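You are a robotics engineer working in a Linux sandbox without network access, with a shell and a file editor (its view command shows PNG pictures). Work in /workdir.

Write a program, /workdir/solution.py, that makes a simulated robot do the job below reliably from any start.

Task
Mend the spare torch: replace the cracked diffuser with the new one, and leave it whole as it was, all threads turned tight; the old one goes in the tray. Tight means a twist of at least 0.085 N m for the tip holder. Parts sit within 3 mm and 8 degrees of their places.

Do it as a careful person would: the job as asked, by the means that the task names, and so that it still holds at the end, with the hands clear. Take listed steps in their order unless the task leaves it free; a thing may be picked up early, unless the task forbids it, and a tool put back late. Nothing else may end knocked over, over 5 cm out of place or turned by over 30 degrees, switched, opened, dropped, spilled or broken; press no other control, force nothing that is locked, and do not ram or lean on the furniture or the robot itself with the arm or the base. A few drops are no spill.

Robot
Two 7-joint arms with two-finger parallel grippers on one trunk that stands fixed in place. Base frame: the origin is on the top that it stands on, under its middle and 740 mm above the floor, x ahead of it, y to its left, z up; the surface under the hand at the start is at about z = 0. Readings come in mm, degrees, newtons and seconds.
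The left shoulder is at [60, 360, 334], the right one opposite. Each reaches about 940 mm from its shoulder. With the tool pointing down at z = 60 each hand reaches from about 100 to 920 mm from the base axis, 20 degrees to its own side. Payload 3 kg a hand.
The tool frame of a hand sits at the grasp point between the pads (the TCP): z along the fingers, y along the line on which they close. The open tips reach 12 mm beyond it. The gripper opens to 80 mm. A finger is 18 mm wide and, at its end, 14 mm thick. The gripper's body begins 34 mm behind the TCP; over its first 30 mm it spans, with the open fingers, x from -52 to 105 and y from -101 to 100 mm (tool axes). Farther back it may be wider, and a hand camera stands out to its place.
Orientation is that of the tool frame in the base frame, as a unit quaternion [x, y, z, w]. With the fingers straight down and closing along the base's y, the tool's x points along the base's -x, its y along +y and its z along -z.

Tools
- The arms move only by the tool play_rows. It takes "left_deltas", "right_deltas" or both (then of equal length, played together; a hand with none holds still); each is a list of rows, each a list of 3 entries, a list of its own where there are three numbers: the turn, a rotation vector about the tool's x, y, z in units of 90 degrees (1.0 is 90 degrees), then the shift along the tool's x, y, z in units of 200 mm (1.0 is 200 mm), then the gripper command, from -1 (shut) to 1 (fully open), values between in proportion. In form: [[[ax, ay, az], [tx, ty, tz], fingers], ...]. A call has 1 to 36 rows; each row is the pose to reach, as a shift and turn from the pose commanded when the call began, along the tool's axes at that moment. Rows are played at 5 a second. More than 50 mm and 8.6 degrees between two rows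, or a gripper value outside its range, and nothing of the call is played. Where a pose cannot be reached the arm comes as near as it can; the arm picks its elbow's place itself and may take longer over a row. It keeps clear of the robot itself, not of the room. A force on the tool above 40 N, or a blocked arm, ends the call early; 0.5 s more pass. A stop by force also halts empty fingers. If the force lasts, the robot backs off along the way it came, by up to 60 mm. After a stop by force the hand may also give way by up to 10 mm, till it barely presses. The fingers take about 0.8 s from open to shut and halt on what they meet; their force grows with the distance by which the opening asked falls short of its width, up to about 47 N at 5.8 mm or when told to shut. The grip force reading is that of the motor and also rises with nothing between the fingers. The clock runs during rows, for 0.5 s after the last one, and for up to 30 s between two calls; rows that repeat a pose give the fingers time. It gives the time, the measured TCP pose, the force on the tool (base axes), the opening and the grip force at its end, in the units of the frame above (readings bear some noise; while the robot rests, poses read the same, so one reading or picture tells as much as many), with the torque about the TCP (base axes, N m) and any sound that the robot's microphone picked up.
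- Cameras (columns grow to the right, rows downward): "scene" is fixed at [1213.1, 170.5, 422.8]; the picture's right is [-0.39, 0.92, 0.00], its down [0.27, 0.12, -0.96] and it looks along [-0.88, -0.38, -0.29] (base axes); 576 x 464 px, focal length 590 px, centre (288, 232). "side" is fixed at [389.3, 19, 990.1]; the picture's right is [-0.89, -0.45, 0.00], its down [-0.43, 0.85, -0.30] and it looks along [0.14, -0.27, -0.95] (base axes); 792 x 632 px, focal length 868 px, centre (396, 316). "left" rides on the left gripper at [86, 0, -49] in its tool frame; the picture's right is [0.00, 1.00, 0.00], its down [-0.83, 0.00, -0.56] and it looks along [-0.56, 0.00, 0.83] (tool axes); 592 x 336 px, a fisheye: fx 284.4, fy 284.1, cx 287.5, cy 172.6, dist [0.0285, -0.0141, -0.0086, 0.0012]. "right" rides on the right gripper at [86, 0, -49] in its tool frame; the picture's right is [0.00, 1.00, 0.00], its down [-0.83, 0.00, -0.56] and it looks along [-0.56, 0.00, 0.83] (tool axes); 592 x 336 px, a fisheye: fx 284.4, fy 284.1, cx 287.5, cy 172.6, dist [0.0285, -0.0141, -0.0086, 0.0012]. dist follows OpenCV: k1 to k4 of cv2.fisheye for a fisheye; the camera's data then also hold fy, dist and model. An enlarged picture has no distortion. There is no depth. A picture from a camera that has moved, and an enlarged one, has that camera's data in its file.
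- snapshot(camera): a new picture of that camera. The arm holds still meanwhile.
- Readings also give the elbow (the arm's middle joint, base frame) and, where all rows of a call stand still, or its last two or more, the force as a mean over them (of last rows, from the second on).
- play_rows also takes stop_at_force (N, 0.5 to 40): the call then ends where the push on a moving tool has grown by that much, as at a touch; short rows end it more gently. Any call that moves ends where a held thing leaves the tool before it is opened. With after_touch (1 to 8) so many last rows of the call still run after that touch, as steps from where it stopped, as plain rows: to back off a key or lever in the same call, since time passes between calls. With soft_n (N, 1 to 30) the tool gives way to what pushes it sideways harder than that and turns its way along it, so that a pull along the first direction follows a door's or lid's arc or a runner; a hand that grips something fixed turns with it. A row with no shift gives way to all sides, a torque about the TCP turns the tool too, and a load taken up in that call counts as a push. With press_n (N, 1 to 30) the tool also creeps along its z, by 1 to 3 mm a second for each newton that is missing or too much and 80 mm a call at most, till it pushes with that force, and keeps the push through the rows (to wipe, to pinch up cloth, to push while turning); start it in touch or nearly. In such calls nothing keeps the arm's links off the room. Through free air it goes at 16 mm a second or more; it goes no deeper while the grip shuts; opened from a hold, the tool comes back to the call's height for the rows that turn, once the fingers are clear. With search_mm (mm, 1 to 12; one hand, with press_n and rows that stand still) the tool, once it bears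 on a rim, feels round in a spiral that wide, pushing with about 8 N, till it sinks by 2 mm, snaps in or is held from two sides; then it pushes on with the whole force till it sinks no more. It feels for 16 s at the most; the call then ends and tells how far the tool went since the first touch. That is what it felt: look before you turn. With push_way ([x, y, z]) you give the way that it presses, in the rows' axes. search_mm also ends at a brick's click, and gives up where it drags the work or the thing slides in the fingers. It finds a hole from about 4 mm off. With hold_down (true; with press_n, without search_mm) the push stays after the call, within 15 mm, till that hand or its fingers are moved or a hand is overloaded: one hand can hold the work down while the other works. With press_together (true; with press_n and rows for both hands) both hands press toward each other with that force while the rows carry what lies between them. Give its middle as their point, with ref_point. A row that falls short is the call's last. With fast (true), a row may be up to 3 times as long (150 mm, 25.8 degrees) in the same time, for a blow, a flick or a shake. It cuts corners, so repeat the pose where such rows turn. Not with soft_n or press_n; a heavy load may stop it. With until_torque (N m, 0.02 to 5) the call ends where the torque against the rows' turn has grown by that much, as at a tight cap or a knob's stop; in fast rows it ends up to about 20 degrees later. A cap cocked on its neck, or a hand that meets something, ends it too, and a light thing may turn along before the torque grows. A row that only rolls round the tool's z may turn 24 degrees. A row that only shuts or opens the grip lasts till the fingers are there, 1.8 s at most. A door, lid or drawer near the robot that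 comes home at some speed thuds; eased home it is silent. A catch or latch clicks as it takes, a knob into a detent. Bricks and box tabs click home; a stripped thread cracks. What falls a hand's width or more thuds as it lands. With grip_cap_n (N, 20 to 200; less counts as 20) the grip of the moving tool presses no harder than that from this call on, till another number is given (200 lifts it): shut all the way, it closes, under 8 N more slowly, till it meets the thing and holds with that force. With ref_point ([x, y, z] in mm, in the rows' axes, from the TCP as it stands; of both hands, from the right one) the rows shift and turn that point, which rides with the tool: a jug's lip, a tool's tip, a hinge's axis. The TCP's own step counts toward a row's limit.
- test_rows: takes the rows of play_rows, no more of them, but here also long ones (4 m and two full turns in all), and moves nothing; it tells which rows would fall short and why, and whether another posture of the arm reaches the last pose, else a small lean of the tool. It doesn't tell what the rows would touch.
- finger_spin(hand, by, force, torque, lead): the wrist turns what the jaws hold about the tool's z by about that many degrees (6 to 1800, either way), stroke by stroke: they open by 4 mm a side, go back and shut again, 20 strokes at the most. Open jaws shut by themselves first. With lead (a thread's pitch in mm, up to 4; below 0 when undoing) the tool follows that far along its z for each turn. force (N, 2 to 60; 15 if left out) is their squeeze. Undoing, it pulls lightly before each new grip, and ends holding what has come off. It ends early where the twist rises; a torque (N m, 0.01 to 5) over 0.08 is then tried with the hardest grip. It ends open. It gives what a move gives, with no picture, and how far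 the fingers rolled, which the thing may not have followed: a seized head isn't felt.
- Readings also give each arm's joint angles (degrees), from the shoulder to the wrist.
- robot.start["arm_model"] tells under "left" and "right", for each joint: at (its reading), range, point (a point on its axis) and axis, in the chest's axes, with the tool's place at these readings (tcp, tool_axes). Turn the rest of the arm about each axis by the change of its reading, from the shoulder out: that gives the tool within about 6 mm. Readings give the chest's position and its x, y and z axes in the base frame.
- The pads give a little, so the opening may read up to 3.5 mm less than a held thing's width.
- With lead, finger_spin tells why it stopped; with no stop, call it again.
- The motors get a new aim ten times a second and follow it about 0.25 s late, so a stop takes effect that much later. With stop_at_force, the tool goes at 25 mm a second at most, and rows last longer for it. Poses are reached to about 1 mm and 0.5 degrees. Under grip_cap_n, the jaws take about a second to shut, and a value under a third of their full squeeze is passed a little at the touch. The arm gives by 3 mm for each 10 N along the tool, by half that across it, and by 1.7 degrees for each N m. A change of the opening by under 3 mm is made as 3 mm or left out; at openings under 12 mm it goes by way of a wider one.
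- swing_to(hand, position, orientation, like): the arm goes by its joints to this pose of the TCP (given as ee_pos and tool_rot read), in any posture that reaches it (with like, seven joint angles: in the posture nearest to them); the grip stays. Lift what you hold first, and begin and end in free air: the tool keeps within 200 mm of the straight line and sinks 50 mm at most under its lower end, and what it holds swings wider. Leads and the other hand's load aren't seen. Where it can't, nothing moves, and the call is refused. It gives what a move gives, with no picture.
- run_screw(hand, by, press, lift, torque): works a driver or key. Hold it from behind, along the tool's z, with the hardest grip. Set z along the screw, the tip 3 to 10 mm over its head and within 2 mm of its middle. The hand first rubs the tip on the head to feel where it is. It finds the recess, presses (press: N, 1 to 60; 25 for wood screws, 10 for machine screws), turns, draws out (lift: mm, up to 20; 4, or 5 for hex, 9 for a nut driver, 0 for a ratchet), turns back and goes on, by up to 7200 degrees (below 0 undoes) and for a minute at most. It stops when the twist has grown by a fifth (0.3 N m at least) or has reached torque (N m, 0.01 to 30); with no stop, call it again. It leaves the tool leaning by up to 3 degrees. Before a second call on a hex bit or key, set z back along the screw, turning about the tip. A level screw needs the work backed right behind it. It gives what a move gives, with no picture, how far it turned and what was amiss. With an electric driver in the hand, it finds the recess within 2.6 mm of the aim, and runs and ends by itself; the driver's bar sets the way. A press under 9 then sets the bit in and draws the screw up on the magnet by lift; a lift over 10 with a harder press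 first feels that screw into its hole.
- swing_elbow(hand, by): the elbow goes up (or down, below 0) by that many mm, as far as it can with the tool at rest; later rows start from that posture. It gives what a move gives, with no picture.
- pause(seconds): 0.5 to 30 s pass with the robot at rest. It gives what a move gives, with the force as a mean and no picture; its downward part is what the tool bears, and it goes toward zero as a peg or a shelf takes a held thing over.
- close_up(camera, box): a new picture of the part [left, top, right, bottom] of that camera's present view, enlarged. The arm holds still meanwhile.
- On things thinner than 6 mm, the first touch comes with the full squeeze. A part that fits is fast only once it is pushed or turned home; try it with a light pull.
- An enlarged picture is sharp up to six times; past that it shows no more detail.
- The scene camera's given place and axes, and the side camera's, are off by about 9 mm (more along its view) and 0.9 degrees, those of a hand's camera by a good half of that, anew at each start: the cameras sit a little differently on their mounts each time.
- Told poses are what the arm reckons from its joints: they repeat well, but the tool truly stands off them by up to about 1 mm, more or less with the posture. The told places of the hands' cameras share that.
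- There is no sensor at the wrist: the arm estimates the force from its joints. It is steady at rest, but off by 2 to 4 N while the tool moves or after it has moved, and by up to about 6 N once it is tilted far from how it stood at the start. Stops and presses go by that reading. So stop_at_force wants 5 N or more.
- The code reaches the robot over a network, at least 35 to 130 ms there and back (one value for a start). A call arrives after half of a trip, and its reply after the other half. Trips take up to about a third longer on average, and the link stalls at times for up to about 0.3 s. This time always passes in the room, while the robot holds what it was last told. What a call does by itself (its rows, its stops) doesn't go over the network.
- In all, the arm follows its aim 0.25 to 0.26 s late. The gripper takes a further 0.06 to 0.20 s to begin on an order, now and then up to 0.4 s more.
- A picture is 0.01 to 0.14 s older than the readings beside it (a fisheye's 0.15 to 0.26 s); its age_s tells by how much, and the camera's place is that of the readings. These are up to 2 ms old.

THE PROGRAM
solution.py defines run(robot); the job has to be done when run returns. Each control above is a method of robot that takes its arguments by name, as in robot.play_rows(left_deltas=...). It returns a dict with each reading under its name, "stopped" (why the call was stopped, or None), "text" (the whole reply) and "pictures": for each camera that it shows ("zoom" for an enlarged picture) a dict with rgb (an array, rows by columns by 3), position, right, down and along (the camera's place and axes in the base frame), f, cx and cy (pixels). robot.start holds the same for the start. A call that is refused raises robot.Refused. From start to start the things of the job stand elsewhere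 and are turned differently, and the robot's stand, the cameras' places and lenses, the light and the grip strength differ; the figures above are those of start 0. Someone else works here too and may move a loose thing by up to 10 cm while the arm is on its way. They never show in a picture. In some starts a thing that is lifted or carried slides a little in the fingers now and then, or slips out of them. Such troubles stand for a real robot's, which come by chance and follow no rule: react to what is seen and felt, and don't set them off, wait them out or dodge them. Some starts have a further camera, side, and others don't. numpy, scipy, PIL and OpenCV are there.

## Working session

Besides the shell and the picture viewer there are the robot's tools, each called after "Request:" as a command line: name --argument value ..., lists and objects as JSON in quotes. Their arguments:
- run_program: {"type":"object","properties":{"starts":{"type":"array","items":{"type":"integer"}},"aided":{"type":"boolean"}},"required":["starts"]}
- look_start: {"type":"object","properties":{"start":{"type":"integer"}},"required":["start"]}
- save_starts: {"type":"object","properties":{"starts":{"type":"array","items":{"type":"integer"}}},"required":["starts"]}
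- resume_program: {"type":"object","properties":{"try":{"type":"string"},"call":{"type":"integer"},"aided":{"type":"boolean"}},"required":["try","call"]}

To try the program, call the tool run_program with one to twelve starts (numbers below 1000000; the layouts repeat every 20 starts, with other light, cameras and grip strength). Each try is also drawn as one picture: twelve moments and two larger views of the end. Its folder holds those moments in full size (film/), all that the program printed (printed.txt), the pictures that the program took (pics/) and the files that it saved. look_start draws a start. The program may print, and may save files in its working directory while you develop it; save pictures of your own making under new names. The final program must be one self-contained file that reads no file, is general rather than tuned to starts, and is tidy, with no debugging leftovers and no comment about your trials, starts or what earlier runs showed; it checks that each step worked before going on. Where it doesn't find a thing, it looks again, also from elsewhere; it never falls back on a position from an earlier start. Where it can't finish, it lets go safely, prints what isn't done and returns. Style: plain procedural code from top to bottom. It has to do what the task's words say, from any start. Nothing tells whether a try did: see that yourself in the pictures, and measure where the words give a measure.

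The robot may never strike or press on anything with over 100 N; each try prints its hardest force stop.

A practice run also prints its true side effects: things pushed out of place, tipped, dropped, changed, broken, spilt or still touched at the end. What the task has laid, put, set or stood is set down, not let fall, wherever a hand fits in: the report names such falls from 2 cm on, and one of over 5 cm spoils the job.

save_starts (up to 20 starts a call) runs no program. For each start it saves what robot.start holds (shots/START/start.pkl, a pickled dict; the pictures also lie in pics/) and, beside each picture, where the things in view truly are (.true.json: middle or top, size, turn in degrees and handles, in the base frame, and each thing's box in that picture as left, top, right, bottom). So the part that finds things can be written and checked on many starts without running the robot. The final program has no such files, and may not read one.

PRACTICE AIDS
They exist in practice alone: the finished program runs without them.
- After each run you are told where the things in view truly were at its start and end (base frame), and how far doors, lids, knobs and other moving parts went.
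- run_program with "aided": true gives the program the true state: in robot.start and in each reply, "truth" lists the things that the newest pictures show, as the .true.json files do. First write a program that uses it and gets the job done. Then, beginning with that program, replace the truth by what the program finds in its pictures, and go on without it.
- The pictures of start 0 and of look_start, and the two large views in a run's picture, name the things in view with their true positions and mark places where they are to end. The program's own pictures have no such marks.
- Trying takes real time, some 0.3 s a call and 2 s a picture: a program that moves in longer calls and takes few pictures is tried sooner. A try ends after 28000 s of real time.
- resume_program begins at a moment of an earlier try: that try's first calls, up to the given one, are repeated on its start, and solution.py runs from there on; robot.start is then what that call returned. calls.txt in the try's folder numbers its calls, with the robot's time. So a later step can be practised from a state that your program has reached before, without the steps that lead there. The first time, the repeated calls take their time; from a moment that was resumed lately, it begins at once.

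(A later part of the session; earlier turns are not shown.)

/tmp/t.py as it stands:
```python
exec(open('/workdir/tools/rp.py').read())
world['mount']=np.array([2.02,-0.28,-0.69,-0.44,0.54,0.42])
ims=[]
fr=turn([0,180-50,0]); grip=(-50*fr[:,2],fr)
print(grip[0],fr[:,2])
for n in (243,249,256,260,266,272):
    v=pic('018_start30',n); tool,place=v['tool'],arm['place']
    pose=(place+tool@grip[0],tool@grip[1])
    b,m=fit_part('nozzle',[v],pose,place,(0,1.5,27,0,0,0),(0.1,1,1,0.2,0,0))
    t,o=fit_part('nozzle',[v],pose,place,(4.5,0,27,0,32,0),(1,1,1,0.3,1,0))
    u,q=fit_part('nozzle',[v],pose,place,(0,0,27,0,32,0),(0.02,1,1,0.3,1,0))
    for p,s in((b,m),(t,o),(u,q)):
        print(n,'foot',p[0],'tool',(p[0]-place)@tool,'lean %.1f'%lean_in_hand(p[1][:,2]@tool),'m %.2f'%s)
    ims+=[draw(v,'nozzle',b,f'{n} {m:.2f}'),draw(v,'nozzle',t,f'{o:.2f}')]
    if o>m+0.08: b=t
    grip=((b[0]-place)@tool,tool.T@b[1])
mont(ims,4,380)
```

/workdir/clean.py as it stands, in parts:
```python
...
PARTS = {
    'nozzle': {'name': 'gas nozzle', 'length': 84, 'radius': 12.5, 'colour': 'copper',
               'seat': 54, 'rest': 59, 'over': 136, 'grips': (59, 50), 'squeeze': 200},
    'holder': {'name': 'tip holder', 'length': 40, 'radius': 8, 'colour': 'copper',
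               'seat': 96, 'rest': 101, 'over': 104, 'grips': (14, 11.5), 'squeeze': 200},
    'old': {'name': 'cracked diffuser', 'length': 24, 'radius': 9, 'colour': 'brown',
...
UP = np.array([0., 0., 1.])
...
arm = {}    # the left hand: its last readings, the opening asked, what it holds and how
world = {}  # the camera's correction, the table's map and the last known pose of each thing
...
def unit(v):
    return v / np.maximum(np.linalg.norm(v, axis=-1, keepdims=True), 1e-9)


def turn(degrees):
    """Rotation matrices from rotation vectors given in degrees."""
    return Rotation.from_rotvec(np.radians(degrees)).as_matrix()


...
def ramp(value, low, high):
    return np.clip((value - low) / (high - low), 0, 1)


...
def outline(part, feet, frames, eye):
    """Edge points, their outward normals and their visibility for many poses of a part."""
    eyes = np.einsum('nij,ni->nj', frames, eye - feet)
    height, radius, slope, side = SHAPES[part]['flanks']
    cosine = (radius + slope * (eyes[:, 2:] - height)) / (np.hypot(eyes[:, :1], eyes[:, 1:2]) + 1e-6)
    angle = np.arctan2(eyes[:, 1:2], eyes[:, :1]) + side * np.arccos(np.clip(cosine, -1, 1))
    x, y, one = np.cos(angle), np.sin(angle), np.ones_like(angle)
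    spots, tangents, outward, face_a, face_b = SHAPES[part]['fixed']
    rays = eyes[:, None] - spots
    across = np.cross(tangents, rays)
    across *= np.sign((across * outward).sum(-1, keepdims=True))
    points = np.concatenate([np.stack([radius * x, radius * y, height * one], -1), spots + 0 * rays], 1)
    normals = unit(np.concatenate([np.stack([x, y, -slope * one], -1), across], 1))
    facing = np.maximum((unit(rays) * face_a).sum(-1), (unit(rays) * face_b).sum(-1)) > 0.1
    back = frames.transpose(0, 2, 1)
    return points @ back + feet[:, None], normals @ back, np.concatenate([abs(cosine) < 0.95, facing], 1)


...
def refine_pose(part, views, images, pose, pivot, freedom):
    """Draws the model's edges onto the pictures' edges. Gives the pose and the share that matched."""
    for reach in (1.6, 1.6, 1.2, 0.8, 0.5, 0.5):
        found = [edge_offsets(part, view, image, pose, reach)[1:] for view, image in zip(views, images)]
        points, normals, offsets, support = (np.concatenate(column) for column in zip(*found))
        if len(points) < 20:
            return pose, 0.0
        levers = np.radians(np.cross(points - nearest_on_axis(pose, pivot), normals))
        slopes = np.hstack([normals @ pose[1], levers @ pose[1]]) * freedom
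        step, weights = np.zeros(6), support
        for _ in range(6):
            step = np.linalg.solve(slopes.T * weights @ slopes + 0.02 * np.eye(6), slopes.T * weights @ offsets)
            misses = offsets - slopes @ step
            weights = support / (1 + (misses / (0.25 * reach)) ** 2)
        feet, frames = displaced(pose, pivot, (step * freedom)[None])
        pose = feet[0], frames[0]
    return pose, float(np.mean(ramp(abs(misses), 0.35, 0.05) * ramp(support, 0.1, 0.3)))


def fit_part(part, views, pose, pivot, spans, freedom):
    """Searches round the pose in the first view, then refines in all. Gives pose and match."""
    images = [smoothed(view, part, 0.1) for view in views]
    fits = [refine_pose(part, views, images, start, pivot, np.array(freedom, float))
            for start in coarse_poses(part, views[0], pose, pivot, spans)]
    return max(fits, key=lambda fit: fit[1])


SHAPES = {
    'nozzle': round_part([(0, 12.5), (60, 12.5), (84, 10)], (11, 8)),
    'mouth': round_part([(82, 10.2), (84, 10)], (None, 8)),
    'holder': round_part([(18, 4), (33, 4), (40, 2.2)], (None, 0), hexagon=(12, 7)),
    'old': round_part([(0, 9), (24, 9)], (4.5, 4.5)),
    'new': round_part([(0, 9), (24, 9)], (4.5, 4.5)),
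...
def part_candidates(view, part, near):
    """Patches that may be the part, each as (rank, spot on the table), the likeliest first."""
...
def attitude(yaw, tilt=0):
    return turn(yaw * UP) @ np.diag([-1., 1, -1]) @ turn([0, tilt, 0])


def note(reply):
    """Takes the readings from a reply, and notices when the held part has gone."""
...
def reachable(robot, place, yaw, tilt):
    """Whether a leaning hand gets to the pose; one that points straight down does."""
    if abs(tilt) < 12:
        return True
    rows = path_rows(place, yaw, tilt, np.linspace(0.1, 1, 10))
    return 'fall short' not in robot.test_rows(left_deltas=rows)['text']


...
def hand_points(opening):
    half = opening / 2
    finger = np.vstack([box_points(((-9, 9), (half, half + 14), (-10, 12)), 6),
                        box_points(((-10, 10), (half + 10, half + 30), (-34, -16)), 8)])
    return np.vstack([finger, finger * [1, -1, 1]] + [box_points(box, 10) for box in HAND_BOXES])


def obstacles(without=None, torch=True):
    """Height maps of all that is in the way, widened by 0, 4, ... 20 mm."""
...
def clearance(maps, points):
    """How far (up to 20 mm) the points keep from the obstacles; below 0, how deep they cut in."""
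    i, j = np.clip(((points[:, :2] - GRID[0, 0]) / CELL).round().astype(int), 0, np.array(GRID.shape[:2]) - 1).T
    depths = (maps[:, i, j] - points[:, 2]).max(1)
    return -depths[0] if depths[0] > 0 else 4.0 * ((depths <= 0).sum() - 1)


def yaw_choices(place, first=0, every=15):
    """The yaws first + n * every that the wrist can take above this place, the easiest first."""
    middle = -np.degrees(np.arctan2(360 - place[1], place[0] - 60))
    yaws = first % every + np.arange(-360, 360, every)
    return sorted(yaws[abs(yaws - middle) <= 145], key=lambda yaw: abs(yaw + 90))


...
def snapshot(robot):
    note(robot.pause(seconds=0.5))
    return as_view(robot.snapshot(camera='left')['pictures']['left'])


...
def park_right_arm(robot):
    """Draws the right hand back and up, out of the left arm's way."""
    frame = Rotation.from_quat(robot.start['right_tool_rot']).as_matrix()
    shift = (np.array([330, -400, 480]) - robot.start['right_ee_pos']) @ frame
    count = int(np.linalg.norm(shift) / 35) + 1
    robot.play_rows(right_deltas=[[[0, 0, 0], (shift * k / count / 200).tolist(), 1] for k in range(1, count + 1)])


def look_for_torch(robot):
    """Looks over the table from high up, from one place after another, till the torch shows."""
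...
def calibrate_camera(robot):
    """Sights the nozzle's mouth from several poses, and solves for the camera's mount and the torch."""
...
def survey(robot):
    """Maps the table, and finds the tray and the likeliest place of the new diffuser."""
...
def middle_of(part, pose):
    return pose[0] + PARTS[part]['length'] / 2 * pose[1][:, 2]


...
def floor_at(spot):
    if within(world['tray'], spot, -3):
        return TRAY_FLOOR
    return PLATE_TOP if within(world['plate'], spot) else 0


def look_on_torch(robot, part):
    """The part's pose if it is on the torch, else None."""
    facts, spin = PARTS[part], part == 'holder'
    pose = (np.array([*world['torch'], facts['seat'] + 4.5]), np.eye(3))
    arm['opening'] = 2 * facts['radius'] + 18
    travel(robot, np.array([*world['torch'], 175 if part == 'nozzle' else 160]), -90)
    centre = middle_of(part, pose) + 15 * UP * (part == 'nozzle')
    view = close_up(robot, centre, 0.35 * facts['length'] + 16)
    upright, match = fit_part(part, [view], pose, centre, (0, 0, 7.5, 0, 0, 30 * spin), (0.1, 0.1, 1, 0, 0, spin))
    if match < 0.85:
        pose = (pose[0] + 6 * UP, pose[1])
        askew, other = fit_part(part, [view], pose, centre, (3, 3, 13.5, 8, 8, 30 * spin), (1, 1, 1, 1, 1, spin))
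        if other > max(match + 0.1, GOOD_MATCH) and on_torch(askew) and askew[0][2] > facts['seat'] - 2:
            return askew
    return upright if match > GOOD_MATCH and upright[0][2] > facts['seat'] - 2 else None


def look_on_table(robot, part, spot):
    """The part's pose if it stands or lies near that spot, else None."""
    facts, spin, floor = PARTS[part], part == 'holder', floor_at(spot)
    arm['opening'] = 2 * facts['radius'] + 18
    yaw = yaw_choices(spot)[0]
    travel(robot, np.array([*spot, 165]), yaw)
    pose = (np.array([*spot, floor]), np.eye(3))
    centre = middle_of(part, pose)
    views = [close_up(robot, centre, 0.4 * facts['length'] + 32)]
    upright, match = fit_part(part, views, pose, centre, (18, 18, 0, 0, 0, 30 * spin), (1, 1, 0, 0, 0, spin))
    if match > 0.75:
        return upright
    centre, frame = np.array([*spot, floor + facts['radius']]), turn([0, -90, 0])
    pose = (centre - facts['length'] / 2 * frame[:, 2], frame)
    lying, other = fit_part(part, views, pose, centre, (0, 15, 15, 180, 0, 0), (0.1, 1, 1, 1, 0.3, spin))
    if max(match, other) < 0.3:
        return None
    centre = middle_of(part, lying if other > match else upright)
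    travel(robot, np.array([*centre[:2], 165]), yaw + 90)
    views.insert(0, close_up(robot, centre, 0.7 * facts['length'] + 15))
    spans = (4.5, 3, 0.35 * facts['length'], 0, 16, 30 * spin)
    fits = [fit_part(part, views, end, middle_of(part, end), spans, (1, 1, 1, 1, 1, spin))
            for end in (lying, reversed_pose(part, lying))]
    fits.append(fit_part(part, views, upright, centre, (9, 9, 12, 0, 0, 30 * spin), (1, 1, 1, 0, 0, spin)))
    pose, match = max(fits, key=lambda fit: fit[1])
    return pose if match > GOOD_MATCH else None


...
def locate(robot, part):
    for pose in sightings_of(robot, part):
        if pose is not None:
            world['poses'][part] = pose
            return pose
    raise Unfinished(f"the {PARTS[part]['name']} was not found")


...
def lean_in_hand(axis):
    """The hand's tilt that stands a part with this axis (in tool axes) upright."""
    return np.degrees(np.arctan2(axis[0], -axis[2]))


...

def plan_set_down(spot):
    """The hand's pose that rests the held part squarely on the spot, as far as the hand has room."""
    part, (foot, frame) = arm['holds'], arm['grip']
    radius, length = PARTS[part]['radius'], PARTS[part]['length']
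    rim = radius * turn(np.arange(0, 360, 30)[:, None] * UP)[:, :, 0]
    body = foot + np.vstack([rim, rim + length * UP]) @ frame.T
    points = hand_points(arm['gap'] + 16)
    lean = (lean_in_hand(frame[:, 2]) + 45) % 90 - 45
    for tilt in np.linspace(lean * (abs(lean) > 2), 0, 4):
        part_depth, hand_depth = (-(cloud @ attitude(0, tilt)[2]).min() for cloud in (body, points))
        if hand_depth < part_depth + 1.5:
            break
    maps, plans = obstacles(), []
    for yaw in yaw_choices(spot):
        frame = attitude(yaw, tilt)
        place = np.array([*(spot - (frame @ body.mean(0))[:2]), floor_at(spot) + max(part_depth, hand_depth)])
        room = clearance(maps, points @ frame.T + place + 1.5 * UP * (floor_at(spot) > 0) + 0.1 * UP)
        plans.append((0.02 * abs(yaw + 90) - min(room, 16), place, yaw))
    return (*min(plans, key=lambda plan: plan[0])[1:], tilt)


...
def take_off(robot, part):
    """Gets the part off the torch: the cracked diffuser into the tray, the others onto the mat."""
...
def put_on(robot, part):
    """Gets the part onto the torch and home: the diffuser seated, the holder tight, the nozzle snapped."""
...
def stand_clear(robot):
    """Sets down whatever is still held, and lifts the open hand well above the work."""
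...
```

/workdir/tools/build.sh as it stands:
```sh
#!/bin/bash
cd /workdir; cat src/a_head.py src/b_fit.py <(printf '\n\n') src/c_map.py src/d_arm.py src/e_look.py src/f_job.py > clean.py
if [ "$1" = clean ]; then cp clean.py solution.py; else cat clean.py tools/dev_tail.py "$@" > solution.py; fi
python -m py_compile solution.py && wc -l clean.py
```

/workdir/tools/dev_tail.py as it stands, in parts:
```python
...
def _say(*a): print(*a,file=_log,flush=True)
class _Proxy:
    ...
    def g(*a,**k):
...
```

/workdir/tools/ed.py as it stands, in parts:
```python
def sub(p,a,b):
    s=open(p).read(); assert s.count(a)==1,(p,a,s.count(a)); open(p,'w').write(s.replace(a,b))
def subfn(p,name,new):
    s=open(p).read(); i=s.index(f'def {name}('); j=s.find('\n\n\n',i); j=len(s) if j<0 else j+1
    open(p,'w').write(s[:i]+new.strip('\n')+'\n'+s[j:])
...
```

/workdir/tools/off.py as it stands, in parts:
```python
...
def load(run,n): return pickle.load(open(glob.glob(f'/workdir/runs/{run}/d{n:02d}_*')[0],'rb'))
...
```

View /tmp/a.png

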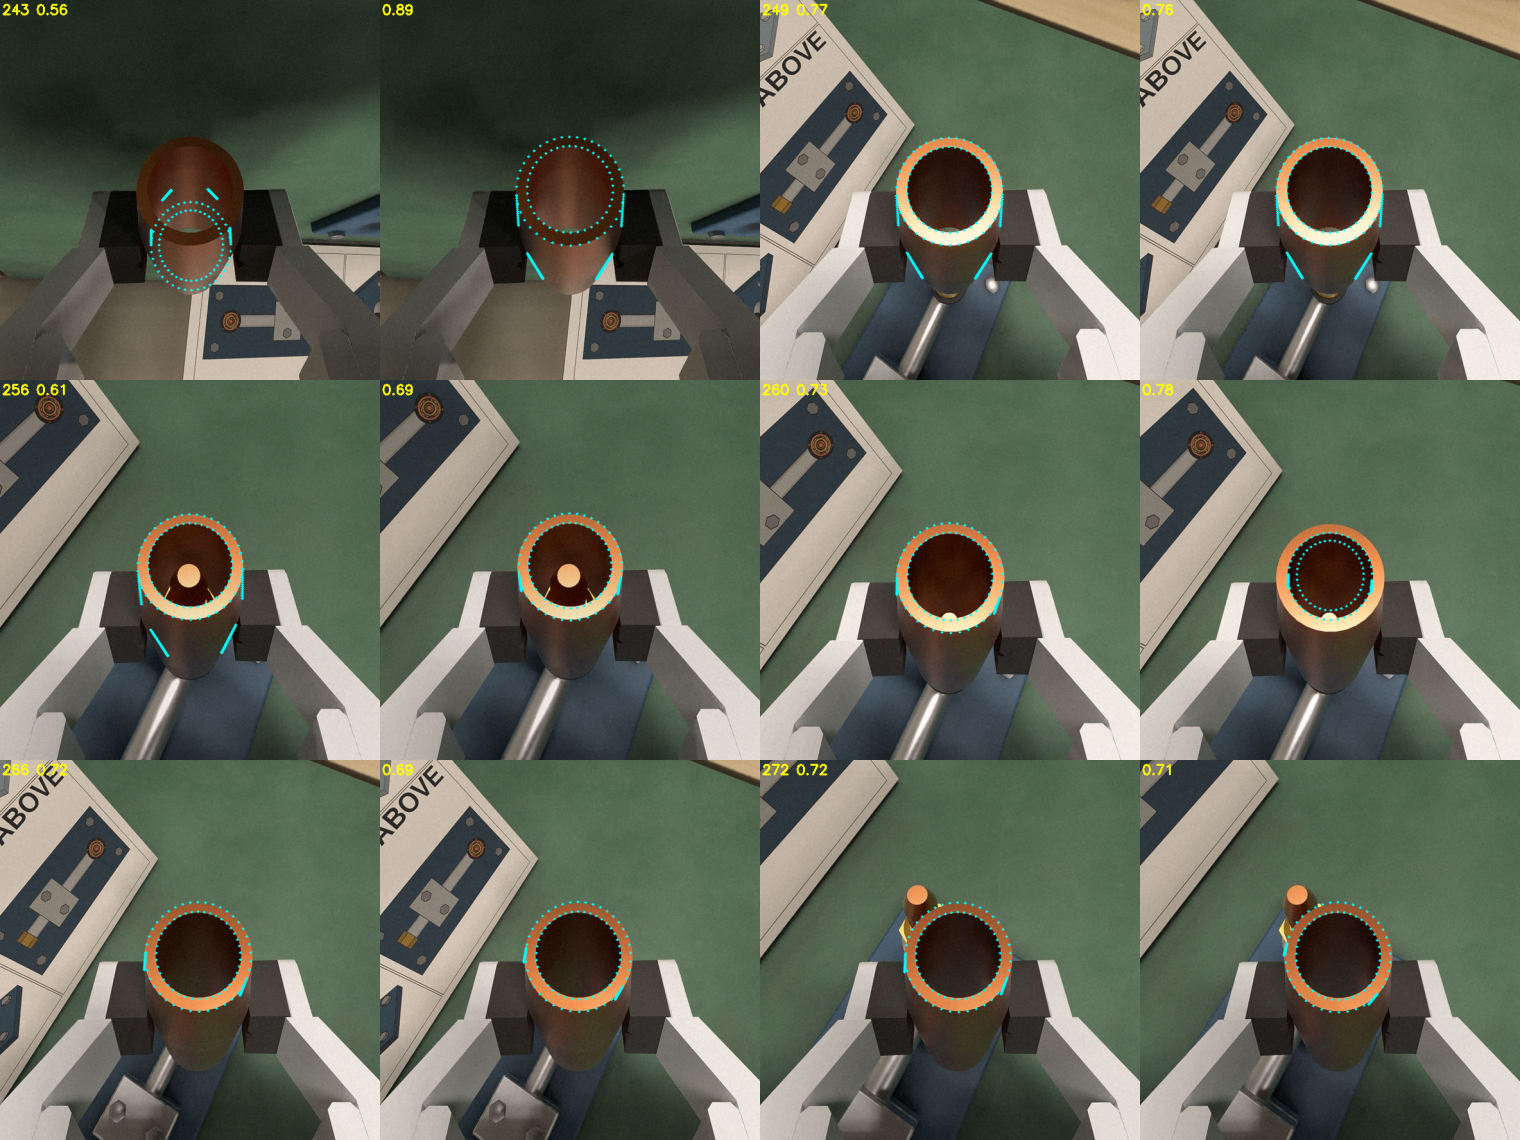

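```bash
cd /workdir && cat tools/ed.py && python - <<'E'
exec(open('tools/ed.py').read())
sub(B,"(unit(rays) * face_b).sum(-1)) > 0.1","(unit(rays) * face_b).sum(-1)) > 0.03")
sub(B,'''    return pose, float(np.mean(ramp(abs(misses), 0.35, 0.05) * ramp(support, 0.1, 0.3)))''',
'''    flanks = SHAPES[part]['flanks'].shape[1]
    end_on = sum((~outline(part, feet, frames, view['eye'])[2][0, :flanks]).sum() for view in views)
    matched = ramp(abs(misses), 0.35, 0.05) * ramp(support, 0.1, 0.3)
    return pose, float((matched.sum() + 0.4 * end_on) / (len(matched) + end_on))''')
sub(B,'''Gives the pose and the share that matched."""''','''Gives the pose and the share that matched.

    Flanks that a pose hides by pointing at the camera count as doubtful, so that hiding them does not pay.
    """''')
E
tools/build.sh && python /tmp/t.py
```

```text
def sub(p,a,b):
    s=open(p).read(); assert s.count(a)==1,(p,a,s.count(a)); open(p,'w').write(s.replace(a,b))
def subfn(p,name,new):
    s=open(p).read(); i=s.index(f'def {name}('); j=s.find('\n\n\n',i); j=len(s) if j<0 else j+1
    open(p,'w').write(s[:i]+new.strip('\n')+'\n'+s[j:])
A,B,C,D,E,F=['/workdir/src/'+n+'.py' for n in 'a_head b_fit c_map d_arm e_look f_job'.split()]
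1126 clean.py
[-38.3   -0.    32.14] [ 0.77  0.   -0.64]
243 foot [327.78   1.18  16.28] tool [-60.45   0.36  51.4 ] lean 50.0 m 0.56
243 foot [320.45  25.78  40.26] tool [-44.48  -0.07  20.12] lean 70.0 m 0.86
243 foot [322.24  14.96   3.94] tool [-42.36  -1.26  57.97] lean 36.2 m 0.46
249 foot [476.72 -39.96 163.51] tool [-44.63  -0.16  20.16] lean 70.0 m 0.76
249 foot [476.76 -39.94 163.47] tool [-44.68  -0.16  20.13] lean 70.1 m 0.76
249 foot [476.76 -39.93 163.47] tool [-44.69  -0.15  20.14] lean 70.1 m 0.76
256 foot [473.87 -39.65  55.26] tool [-44.51   1.47  21.12] lean 70.0 m 0.58
256 foot [476.86 -39.93  55.57] tool [-45.06  -0.22  18.68] lean 71.7 m 0.64
256 foot [476.81 -39.96  55.54] tool [-45.06  -0.23  18.75] lean 71.7 m 0.64
260 foot [474.4  -39.21  85.12] tool [-44.5    1.46  21.11] lean 70.0 m 0.60
260 foot [477.38 -39.5   85.42] tool [-45.07  -0.24  18.69] lean 71.7 m 0.67
260 foot [474.74 -39.24  85.11] tool [-44.62   1.27  20.85] lean 70.2 m 0.61
266 foot [483.56 -30.22 166.4 ] tool [-44.4    1.39  21.04] lean 70.0 m 0.69
266 foot [483.98 -30.2  166.37] tool [-44.6    1.2   20.71] lean 70.3 m 0.71
266 foot [483.68 -30.19 166.24] tool [-44.6    1.36  21.  ] lean 70.2 m 0.70
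272 foot [492.27 -19.62  57.25] tool [-44.59   1.49  21.2 ] lean 70.0 m 0.66
272 foot [495.18 -19.92  57.94] tool [-45.07  -0.23  18.78] lean 71.6 m 0.79
272 foot [492.71 -19.64  57.27] tool [-44.75   1.25  20.86] lean 70.3 m 0.66
```

View /tmp/a.png

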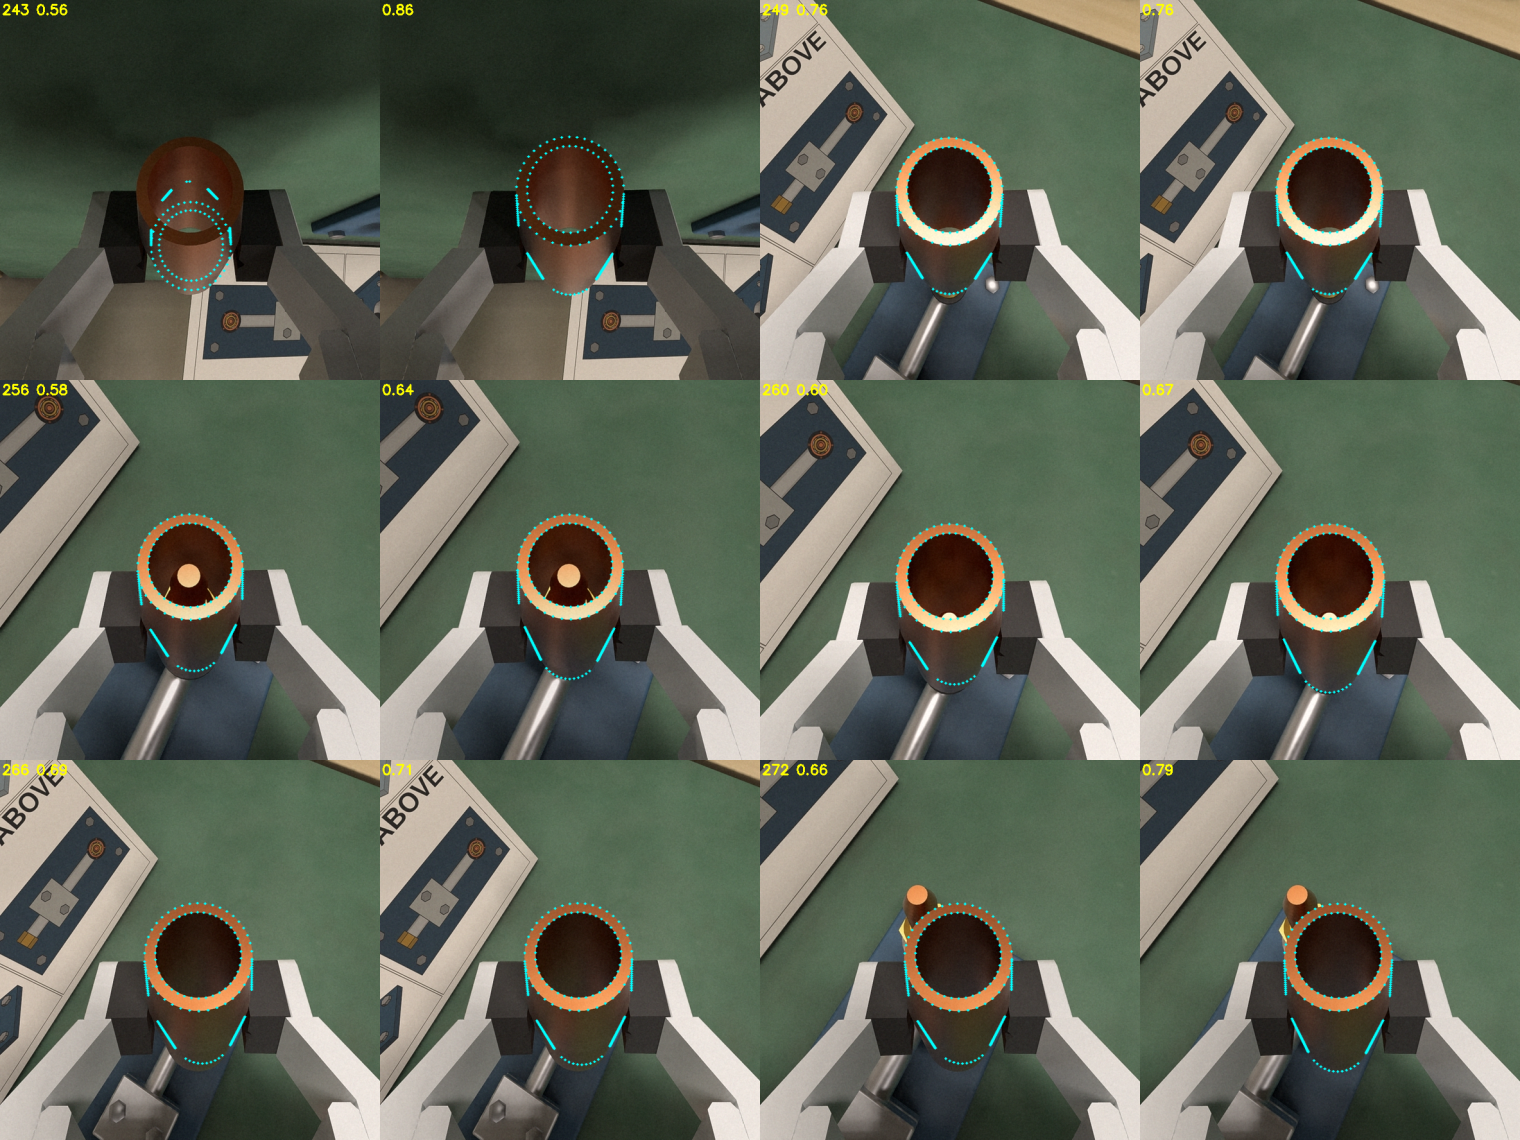

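```bash
cd /workdir && cat > tools/reg.py <<'E'
import sys,pickle,glob,os
os.environ['OMP_NUM_THREADS']='1'; os.environ['OPENBLAS_NUM_THREADS']='1'
exec(open('/workdir/clean.py').read())
cv2.setNumThreads(1)
from multiprocessing import Pool
def one(f):
    part,views,pose,pivot,spans,freedom,r=pickle.load(open(f,'rb'))
    views=[{**w,'rgb':cv2.imdecode(w['rgb'],1)} for w in views]
    p,m=fit_part(part,views,pose,pivot,spans,freedom)
    return f,part,tuple(float(s) for s in spans),r[1],m,np.linalg.norm(p[0]-r[0][0]),np.degrees(np.arccos(min(1,p[1][:,2]@r[0][1][:,2])))
if __name__=='__main__':
    fs=[f for run in sys.argv[1:] for f in sorted(glob.glob(f'/workdir/runs/{run}/f*.pkl')) if 'wide' not in f]
    with Pool(2) as P: out=P.map(one,fs,4)
    pickle.dump(out,open('/tmp/reg.pkl','wb'))
    import collections; g=collections.defaultdict(list)
    for o in out: g[o[1],o[2]].append(o)
    for k in sorted(g):
        a=np.array([o[3:] for o in g[k]]); ok=a[:,0]>0.55
        if ok.any(): print(k,len(a),'good',ok.sum(),'match %.2f -> %.2f (min %.2f -> %.2f)'%(a[ok,0].mean(),a[ok,1].mean(),a[ok,0].min(),a[ok,1].min()),'dpos max %.2f dang max %.1f'%(a[ok,2].max(),a[ok,3].max()), 'bad max %.2f -> %.2f'%(a[~ok,0].max(),a[~ok,1].max()) if (~ok).any() else '')
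    for o in out:
        if o[3]>0.55 and o[5]>1: print(o)
E
time python tools/reg.py 017_start14 017_start8 016_start3 016_start4 016_start11 2>&1 | tail -70
```

```text
('holder', (0.0, 0.0, 7.5, 0.0, 0.0, 30.0)) 16 good 16 match 0.96 -> 0.96 (min 0.91 -> 0.91) dpos max 0.26 dang max 0.0 
('holder', (0.0, 1.5, 22.0, 0.0, 0.0, 30.0)) 29 good 29 match 0.85 -> 0.85 (min 0.78 -> 0.79) dpos max 0.25 dang max 1.9 
('holder', (4.5, 0.0, 22.0, 0.0, 32.0, 16.0)) 2 good 2 match 0.81 -> 0.81 (min 0.79 -> 0.78) dpos max 0.20 dang max 0.9 
('holder', (6.0, 6.0, 0.0, 0.0, 0.0, 0.0)) 6 good 6 match 0.93 -> 0.93 (min 0.88 -> 0.88) dpos max 0.00 dang max 0.0 
('holder', (18.0, 18.0, 0.0, 0.0, 0.0, 30.0)) 11 good 11 match 0.97 -> 0.96 (min 0.96 -> 0.92) dpos max 0.01 dang max 0.0 
('mouth', (18.0, 18.0, 13.5, 0.0, 0.0, 0.0)) 25 good 25 match 0.98 -> 0.98 (min 0.94 -> 0.94) dpos max 0.00 dang max 0.0 
('mouth', (27.0, 27.0, 13.5, 0.0, 0.0, 0.0)) 5 good 5 match 0.98 -> 0.98 (min 0.98 -> 0.98) dpos max 0.00 dang max 0.0 
('new', (0.0, 0.0, 7.5, 0.0, 0.0, 0.0)) 5 good 5 match 0.75 -> 0.75 (min 0.74 -> 0.74) dpos max 0.02 dang max 0.0 
('new', (0.0, 1.5, 13.200000000000001, 0.0, 0.0, 0.0)) 16 good 15 match 0.66 -> 0.66 (min 0.58 -> 0.58) dpos max 0.03 dang max 1.0 bad max 0.53 -> 0.53
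('new', (3.0, 3.0, 13.5, 8.0, 8.0, 0.0)) 5 good 5 match 0.79 -> 0.79 (min 0.75 -> 0.75) dpos max 0.09 dang max 0.1 
('new', (4.5, 0.0, 13.200000000000001, 0.0, 32.0, 0.0)) 16 good 16 match 0.68 -> 0.68 (min 0.60 -> 0.61) dpos max 0.03 dang max 1.0 
('new', (6.0, 6.0, 0.0, 0.0, 0.0, 0.0)) 8 good 7 match 0.79 -> 0.80 (min 0.75 -> 0.76) dpos max 0.01 dang max 0.0 bad max 0.00 -> 0.00
('new', (18.0, 18.0, 0.0, 0.0, 0.0, 0.0)) 14 good 13 match 0.86 -> 0.86 (min 0.83 -> 0.84) dpos max 0.01 dang max 0.0 bad max 0.00 -> 0.00
('nozzle', (0.0, 0.0, 0.0, 0.0, 0.0, 0.0)) 7 good 7 match 0.84 -> 0.83 (min 0.64 -> 0.74) dpos max 0.70 dang max 0.5 
('nozzle', (0.0, 0.0, 7.5, 0.0, 0.0, 0.0)) 13 good 9 match 0.88 -> 0.88 (min 0.75 -> 0.74) dpos max 0.06 dang max 0.0 bad max 0.47 -> 0.47
('nozzle', (0.0, 1.5, 27.0, 0.0, 0.0, 0.0)) 25 good 25 match 0.83 -> 0.83 (min 0.63 -> 0.63) dpos max 0.16 dang max 1.2 
('nozzle', (0.0, 15.0, 15.0, 180.0, 0.0, 0.0)) 17 good 11 match 0.83 -> 0.82 (min 0.75 -> 0.75) dpos max 0.66 dang max 0.5 bad max 0.29 -> 0.28
('nozzle', (3.0, 3.0, 13.5, 8.0, 8.0, 0.0)) 6 good 6 match 0.94 -> 0.93 (min 0.90 -> 0.90) dpos max 0.02 dang max 0.0 
('nozzle', (4.5, 0.0, 27.0, 0.0, 32.0, 0.0)) 8 good 8 match 0.78 -> 0.77 (min 0.69 -> 0.68) dpos max 0.21 dang max 1.1 
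('nozzle', (4.5, 3.0, 29.4, 0.0, 16.0, 0.0)) 22 good 13 match 0.70 -> 0.70 (min 0.55 -> 0.55) dpos max 1.06 dang max 1.0 bad max 0.55 -> 0.56
('nozzle', (6.0, 6.0, 0.0, 0.0, 0.0, 0.0)) 2 good 2 match 0.91 -> 0.91 (min 0.90 -> 0.90) dpos max 0.00 dang max 0.0 
('nozzle', (18.0, 18.0, 0.0, 0.0, 0.0, 0.0)) 21 good 4 match 0.86 -> 0.86 (min 0.81 -> 0.81) dpos max 0.00 dang max 0.0 bad max 0.35 -> 0.35
('old', (0.0, 0.0, 7.5, 0.0, 0.0, 0.0)) 5 good 5 match 0.72 -> 0.72 (min 0.71 -> 0.71) dpos max 0.03 dang max 0.0 
('old', (0.0, 1.5, 13.200000000000001, 0.0, 0.0, 0.0)) 11 good 11 match 0.79 -> 0.80 (min 0.74 -> 0.74) dpos max 0.03 dang max 1.6 
('old', (3.0, 3.0, 13.5, 8.0, 8.0, 0.0)) 5 good 5 match 0.74 -> 0.74 (min 0.73 -> 0.73) dpos max 0.17 dang max 0.2 
('old', (4.5, 0.0, 13.200000000000001, 0.0, 32.0, 0.0)) 5 good 5 match 0.78 -> 0.78 (min 0.74 -> 0.74) dpos max 0.01 dang max 1.6 
('old', (6.0, 6.0, 0.0, 0.0, 0.0, 0.0)) 1 good 1 match 0.83 -> 0.83 (min 0.83 -> 0.83) dpos max 0.00 dang max 0.0 
('old', (18.0, 18.0, 0.0, 0.0, 0.0, 0.0)) 6 good 6 match 0.84 -> 0.84 (min 0.82 -> 0.81) dpos max 0.01 dang max 0.0 
('/workdir/runs/016_start3/f076_nozzle.pkl', 'nozzle', (4.5, 3.0, 29.4, 0.0, 16.0, 0.0), 0.7261265219070332, 0.7051092592590054, np.float64(1.062257574174081), np.float64(1.0200934409663027))
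real	3m37.898s
user	6m56.076s
sys	0m10.671s
```

```bash
cd /workdir && python - <<'E'
exec(open('tools/ed.py').read())
sub(E,'''def look_on_table(robot, part, spot):
    """The part's pose if it stands or lies near that spot, else None."""''','''def look_on_table(robot, part, spot, centred=False):
    """The part's pose if it stands or lies near that spot, else None."""''')
sub(E,'''        return upright
    centre, frame = np.array([*spot, floor''','''        return upright
    if not centred:
        offsets = [patch - spot for _, patch in part_candidates(snapshot(robot), part, spot)]
        offset = min(offsets, key=np.linalg.norm, default=0)
        if 12 < np.linalg.norm(offset) < 0.8 * facts['length']:
            return look_on_table(robot, part, spot + offset, centred=True)
    centre, frame = np.array([*spot, floor''')
subfn(F,'plan_set_down','''
def plan_set_down(robot, spot):
    """The hand's pose that rests the held part on the spot: upright, or else as squarely as there is room for."""
    part, (foot, frame) = arm['holds'], arm['grip']
    rim = PARTS[part]['radius'] * turn(np.arange(0, 360, 30)[:, None] * UP)[:, :, 0]
    body = foot + np.vstack([rim, rim + PARTS[part]['length'] * UP]) @ frame.T
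    maps, points, floor = obstacles(), hand_points(arm['gap'] + 16), floor_at(spot)
    lean = lean_in_hand(frame[:, 2])
    for tilt in (lean, *np.linspace((lean + 45) % 90 - 45, 0, 4)):
        tilt, plans = tilt * (abs(tilt) > 2), []
        part_depth, hand_depth = (-(cloud @ attitude(0, tilt)[2]).min() for cloud in (body, points))
        for yaw in yaw_choices(spot):
            frame = attitude(yaw, tilt)
            place = np.array([*(spot - (frame @ body.mean(0))[:2]), floor + max(part_depth, hand_depth)])
            room = clearance(maps, points @ frame.T + place + (1.6 if floor else 0.1) * UP)
            plans.append((0.02 * abs(yaw + 90) - min(room, 16), room, place, yaw))
        for _, room, place, yaw in sorted(plans, key=lambda plan: plan[0]):
            if tilt == 0 or room >= 0 and hand_depth < part_depth + 1.5 and reachable(robot, place, yaw, tilt):
                return place, yaw, tilt
''')
s=open(F).read().replace('plan_set_down(spot)','plan_set_down(robot, spot)'); open(F,'w').write(s)
E
cat > tools/x_cycle.py <<'E'

# practice: cycle one part off and on with the fingers opened on the way
_C={'at':None,'n':0}
def _HOOK(r,name,kw):
    if name=='play_rows' and arm.get('holds') and _C['at'] is not None and 'left_deltas' in kw and len(kw)==1:
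        rows=kw['left_deltas']
        if np.linalg.norm(rows[-1][1])*200<8: return
        if _C['n']==_C['at']:
            k=int(_C['rng'].integers(int(len(rows)*0.75) if _C['n']==0 else 0,len(rows))); last=rows[k]
            op=(arm['gap']+9)/40-1
            kw['left_deltas']=rows[:k+1]+[[last[0],last[1],op]]*3+[[last[0],last[1],-1]]*5
            _C['at']=None; _say(f"  PRACTICE DROP of {arm['holds']} call {_C['n']} row {k}/{len(rows)}")
        _C['n']+=1
def _run(robot):
    arm.update({'holds': None, 'grip': None, 'opening': 80.0, 'tilt asked': 0, 'snapped': False})
    world.update(mount=np.zeros(6), tray=None, poses=dict.fromkeys(('nozzle', 'holder', 'old', 'new')), blocked=[], tried=[])
    note(robot.start); _C['rng']=rng=np.random.default_rng(int(robot.start['pictures']['left']['rgb'].sum()))
    park_right_arm(robot); look_for_torch(robot); calibrate_camera(robot); survey(robot); locate(robot,'new')
    try:
        for part in _BEFORE: take_off(robot,part)
        for k in range(_CYCLES):
            _C.update(at=int(rng.choice([0,1,1,1,1,2])),n=0); t0=_n['t']
            take_off(robot,_PART); p=world['poses'][_PART]
            print(f'cycle {k}: off at',middle_of(_PART,p).round(),'axis',p[1][:,2].round(2))
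            put_on(robot,_PART); world['tried'].clear()
            print(f'cycle {k}: on, {_n["t"]-t0:.0f} s, truth',_n['truth'].get(_TRUE,{}).get('centre'))
    except (Unfinished,Setback) as e: print('FAILED',e)
    stand_clear(robot)
E
echo "_BEFORE,_PART,_TRUE,_CYCLES=(),'nozzle','gas nozzle',4" > tools/x_p.py
tools/build.sh tools/x_cycle.py tools/x_p.py
```

```text
1130 clean.py
```

Request:
run_program --starts '[30,5,9,0,8,11]' --aided true

```text
start 30: the program ran to its end; ended at 1087 s after 448 calls; force stops 0; side effects: none; picture: runs/020_start30/film.png
truly, at the start (base frame, mm): diffuser middle [423.0, 55.0, 12.0], turned 114.0 degrees; tip holder middle [475.0, -40.0, 116.0], turned -180.0 degrees; gas nozzle middle [475.0, -40.0, 96.0], turned -180.0 degrees; scrap tray top [705.0, 10.0, 4.0], turned -180.0 degrees; leaflet middle [584.0, -229.0, 133.0], turned -179.0 degrees; tray middle [705.0, 10.0, 12.0], turned -180.0 degrees; wax tin middle [850.0, -130.0, 10.0], turned 180.0 degrees; ladybird middle [849.0, 56.0, 10.0], turned -100.0 degrees; mouse middle [852.0, -39.0, 11.0], turned -95.0 degrees
truly, at the end (base frame, mm): diffuser middle [423.0, 55.0, 12.0], turned 114.0 degrees; tip holder middle [475.0, -40.0, 116.0], turned -180.0 degrees; gas nozzle middle [475.0, -40.0, 102.0], turned 135.0 degrees; cracked diffuser middle [475.0, -40.0, 84.0], turned -180.0 degrees; scrap tray top [705.0, 10.0, 4.0], turned -180.0 degrees; leaflet middle [589.0, -248.0, 133.0], turned -175.0 degrees; tray middle [705.0, 10.0, 12.0], turned -180.0 degrees
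Setback: the gas nozzle slipped out of the fingers.
cycle 0: off at [437. -89.  12.] axis [ 0.92 -0.4   0.01]
Setback: the hand met something on its way down.
Setback: the hand met something on its way down.
Setback: the hand met something on its way down.
Setback: the fingers met something on the way to the gas nozzle.
Setback: the fingers met something on the way to the gas nozzle.
Setback: the fingers met something on the way to the gas nozzle.
Setback: the hand met something on its way down.
Setback: the fingers met something on the way to the gas nozzle.
Setback: the fingers met something on the way to the gas nozzle.
Setback: the hand met something on its way down.
Setback: the hand met something on its way down.
Setback: the fingers met something on the way to the gas nozzle.
Setback: the fingers met something on the way to the gas nozzle.
Setback: the hand met something on its way down.
Setback: the hand met something on its way down.
FAILED the gas nozzle could not be put on

start 5: the program ran to its end; ended at 1068 s after 489 calls; force stops 0; side effects: none; picture: runs/020_start5/film.png
truly, at the start (base frame, mm): diffuser middle [394.0, 12.0, 12.0], turned -121.0 degrees; tip holder middle [425.0, -90.0, 116.0], turned -180.0 degrees; gas nozzle middle [425.0, -90.0, 96.0], turned -180.0 degrees; scrap tray top [655.0, -40.0, 4.0], turned -180.0 degrees; leaflet middle [358.0, -260.0, 133.0], turned 177.0 degrees; tray middle [655.0, -40.0, 12.0], turned -180.0 degrees; ladybird middle [799.0, 7.0, 10.0], turned -100.0 degrees
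truly, at the end (base frame, mm): diffuser middle [394.0, 12.0, 12.0], turned -121.0 degrees; tip holder middle [425.0, -90.0, 116.0], turned -180.0 degrees; gas nozzle middle [425.0, -90.0, 96.0], turned -65.0 degrees; cracked diffuser middle [425.0, -90.0, 84.0], turned -180.0 degrees; scrap tray top [655.0, -40.0, 4.0], turned -180.0 degrees; leaflet middle [362.0, -286.0, 133.0], turned -179.0 degrees; tray middle [655.0, -40.0, 12.0], turned -180.0 degrees
Setback: the gas nozzle slipped out of the fingers.
cycle 0: off at [289. -87.  42.] axis [0. 0. 1.]
Setback: the gas nozzle slipped out of the fingers.
cycle 0: on, 208 s, truth [425.0, -90.0, 96.0]
Setback: the gas nozzle slipped out of the fingers.
cycle 1: off at [286. -13.  12.] axis [-0.02  1.   -0.01]
cycle 1: on, 181 s, truth [425.0, -90.0, 97.0]
Setback: the gas nozzle slipped out of the fingers.
cycle 2: off at [288. -88.  42.] axis [0. 0. 1.]
cycle 2: on, 121 s, truth [425.0, -90.0, 97.0]
Setback: the gas nozzle slipped out of the fingers.
cycle 3: off at [ 325. -134.   12.] axis [ 0.63 -0.77  0.  ]
Setback: the hand met something on its way down.
Setback: the fingers met something on the way to the gas nozzle.
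Setback: the hand met something on its way down.
Setback: the hand met something on its way down.
Setback: the hand met something on its way down.
cycle 3: on, 495 s, truth [425.0, -90.0, 96.0]

start 9: the program ran to its end; ended at 1263 s after 515 calls; force stops 0; side effects: none; picture: runs/020_start9/film.png
truly, at the start (base frame, mm): diffuser middle [474.0, 109.0, 12.0], turned -81.0 degrees; tip holder middle [475.0, -40.0, 116.0], turned -180.0 degrees; gas nozzle middle [475.0, -40.0, 96.0], turned -180.0 degrees; scrap tray top [705.0, 10.0, 4.0], turned -180.0 degrees; leaflet middle [418.0, -243.0, 133.0], turned -167.0 degrees; tray middle [705.0, 10.0, 12.0], turned -180.0 degrees
truly, at the end (base frame, mm): diffuser middle [474.0, 109.0, 12.0], turned -81.0 degrees; tip holder middle [475.0, -40.0, 116.0], turned -180.0 degrees; gas nozzle middle [195.0, -6.0, 13.0], turned -49.0 degrees; cracked diffuser middle [475.0, -40.0, 84.0], turned -180.0 degrees; scrap tray top [705.0, 10.0, 4.0], turned -180.0 degrees; leaflet middle [419.0, -244.0, 133.0], turned -167.0 degrees
Setback: the gas nozzle slipped out of the fingers.
cycle 0: off at [194.  -6.  11.] axis [-0.75 -0.66  0.02]
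Setback: the hand did not get where it was sent.
Setback: the hand did not get where it was sent.
Setback: the hand did not get where it was sent.
Setback: the hand did not get where it was sent.
Setback: the hand did not get where it was sent.
Setback: the hand did not get where it was sent.
Setback: the hand did not get where it was sent.
Setback: the hand did not get where it was sent.
Setback: the hand did not get where it was sent.
Setback: the hand did not get where it was sent.
Setback: the hand did not get where it was sent.
Setback: the hand did not get where it was sent.
Setback: the hand did not get where it was sent.
Setback: the hand did not get where it was sent.
Setback: the hand did not get where it was sent.
Setback: the hand did not get where it was sent.
FAILED the gas nozzle could not be put on

start 0: the program ran to its end; ended at 228 s after 150 calls; force stops 0; side effects: none; picture: runs/020_start0/film.png
truly, at the start (base frame, mm): diffuser middle [311.0, -105.0, 12.0], turned 180.0 degrees; tip holder middle [425.0, -190.0, 116.0], turned -180.0 degrees; gas nozzle middle [425.0, -190.0, 96.0], turned -180.0 degrees; scrap tray top [655.0, -140.0, 4.0], turned -180.0 degrees; leaflet middle [535.0, -474.0, 133.0], turned -178.0 degrees; tray middle [655.0, -140.0, 12.0], turned -180.0 degrees
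truly, at the end (base frame, mm): diffuser middle [311.0, -105.0, 12.0], turned 180.0 degrees; tip holder middle [425.0, -190.0, 116.0], turned -180.0 degrees; gas nozzle middle [317.0, -281.0, 13.0], turned 127.0 degrees; cracked diffuser middle [425.0, -190.0, 84.0], turned -180.0 degrees; scrap tray top [655.0, -140.0, 4.0], turned -180.0 degrees; leaflet middle [535.0, -475.0, 133.0], turned -178.0 degrees
Setback: the gas nozzle slipped out of the fingers.
Setback: the hand did not get where it was sent.
Setback: the hand did not get where it was sent.
Setback: the hand did not get where it was sent.
Setback: the hand did not get where it was sent.
Setback: the hand did not get where it was sent.
Setback: the hand did not get where it was sent.
Setback: the hand did not get where it was sent.
Setback: the hand did not get where it was sent.
Setback: the hand did not get where it was sent.
FAILED the gas nozzle could not be taken off and set down

start 8: the program ran to its end; ended at 738 s after 351 calls; force stops 0; side effects: none; picture: runs/020_start8/film.png
truly, at the start (base frame, mm): diffuser middle [436.0, 35.0, 12.0], turned 149.0 degrees; tip holder middle [425.0, -40.0, 116.0], turned -180.0 degrees; gas nozzle middle [425.0, -40.0, 96.0], turned -180.0 degrees; scrap tray top [655.0, 10.0, 4.0], turned -180.0 degrees; leaflet middle [483.0, -330.0, 133.0], turned 168.0 degrees; tray middle [655.0, 10.0, 12.0], turned -180.0 degrees; wax tin middle [800.0, -130.0, 10.0], turned 180.0 degrees; ladybird middle [799.0, 56.0, 10.0], turned -100.0 degrees; mouse middle [802.0, -39.0, 11.0], turned -95.0 degrees; candleholder middle [890.0, -130.0, 10.0], turned -170.0 degrees
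truly, at the end (base frame, mm): diffuser middle [436.0, 35.0, 12.0], turned 149.0 degrees; tip holder middle [425.0, -40.0, 116.0], turned -180.0 degrees; gas nozzle middle [425.0, -40.0, 96.0], turned -106.0 degrees; cracked diffuser middle [425.0, -40.0, 84.0], turned -180.0 degrees; scrap tray top [655.0, 10.0, 4.0], turned -180.0 degrees; leaflet middle [483.0, -330.0, 133.0], turned 168.0 degrees; tray middle [655.0, 10.0, 12.0], turned -180.0 degrees
Setback: the gas nozzle slipped out of the fingers.
cycle 0: off at [253. -29.  12.] axis [-0.96  0.28 -0.  ]
cycle 0: on, 206 s, truth [425.0, -41.0, 96.0]
Setback: the gas nozzle slipped out of the fingers.
cycle 1: off at [317. -49.  42.] axis [0. 0. 1.]
cycle 1: on, 126 s, truth [425.0, -40.0, 97.0]
Setback: the gas nozzle slipped out of the fingers.
cycle 2: off at [ 314. -113.   13.] axis [-0.07 -1.    0.  ]
cycle 2: on, 170 s, truth [425.0, -40.0, 96.0]
Setback: the gas nozzle slipped out of the fingers.
cycle 3: off at [332. -72.  12.] axis [-0.83 -0.56  0.01]
cycle 3: on, 175 s, truth [425.0, -40.0, 96.0]

start 11: the program ran to its end; ended at 1055 s after 473 calls; force stops 0; side effects: none; picture: runs/020_start11/film.png
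truly, at the start (base frame, mm): diffuser middle [351.0, 44.0, 12.0], turned 172.0 degrees; tip holder middle [425.0, -40.0, 116.0], turned -180.0 degrees; gas nozzle middle [425.0, -40.0, 96.0], turned -180.0 degrees; scrap tray top [655.0, 10.0, 4.0], turned -180.0 degrees; leaflet middle [408.0, -290.0, 133.0], turned 172.0 degrees; wax tin middle [800.0, -130.0, 10.0], turned 180.0 degrees; tray middle [655.0, 10.0, 12.0], turned -180.0 degrees
truly, at the end (base frame, mm): diffuser middle [351.0, 44.0, 12.0], turned 172.0 degrees; tip holder middle [425.0, -40.0, 116.0], turned -180.0 degrees; gas nozzle middle [426.0, -41.0, 97.0], turned 165.0 degrees; cracked diffuser middle [425.0, -40.0, 84.0], turned -180.0 degrees; scrap tray top [655.0, 10.0, 4.0], turned -180.0 degrees; leaflet middle [404.0, -324.0, 133.0], turned 171.0 degrees; tray middle [655.0, 10.0, 12.0], turned -180.0 degrees
Setback: the gas nozzle slipped out of the fingers.
cycle 0: off at [322. -99.  42.] axis [0. 0. 1.]
cycle 0: on, 90 s, truth [425.0, -40.0, 96.0]
Setback: the gas nozzle slipped out of the fingers.
cycle 1: off at [322. -98.  42.] axis [0. 0. 1.]
cycle 1: on, 124 s, truth [425.0, -41.0, 96.0]
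Setback: the gas nozzle slipped out of the fingers.
cycle 2: off at [348. -46.  12.] axis [-0.98  0.19 -0.01]
cycle 2: on, 216 s, truth [425.0, -40.0, 97.0]
Setback: the gas nozzle slipped out of the fingers.
cycle 3: off at [ 391. -176.   12.] axis [ 1.   -0.03  0.04]
Setback: the hand met something on its way down.
Setback: the hand met something on its way down.
Setback: the hand met something on its way down.
Setback: the hand met something on its way down.
Setback: the fingers met something on the way to the gas nozzle.
Setback: the hand met something on its way down.
Setback: the fingers met something on the way to the gas nozzle.
cycle 3: on, 560 s, truth [426.0, -41.0, 97.0]
```

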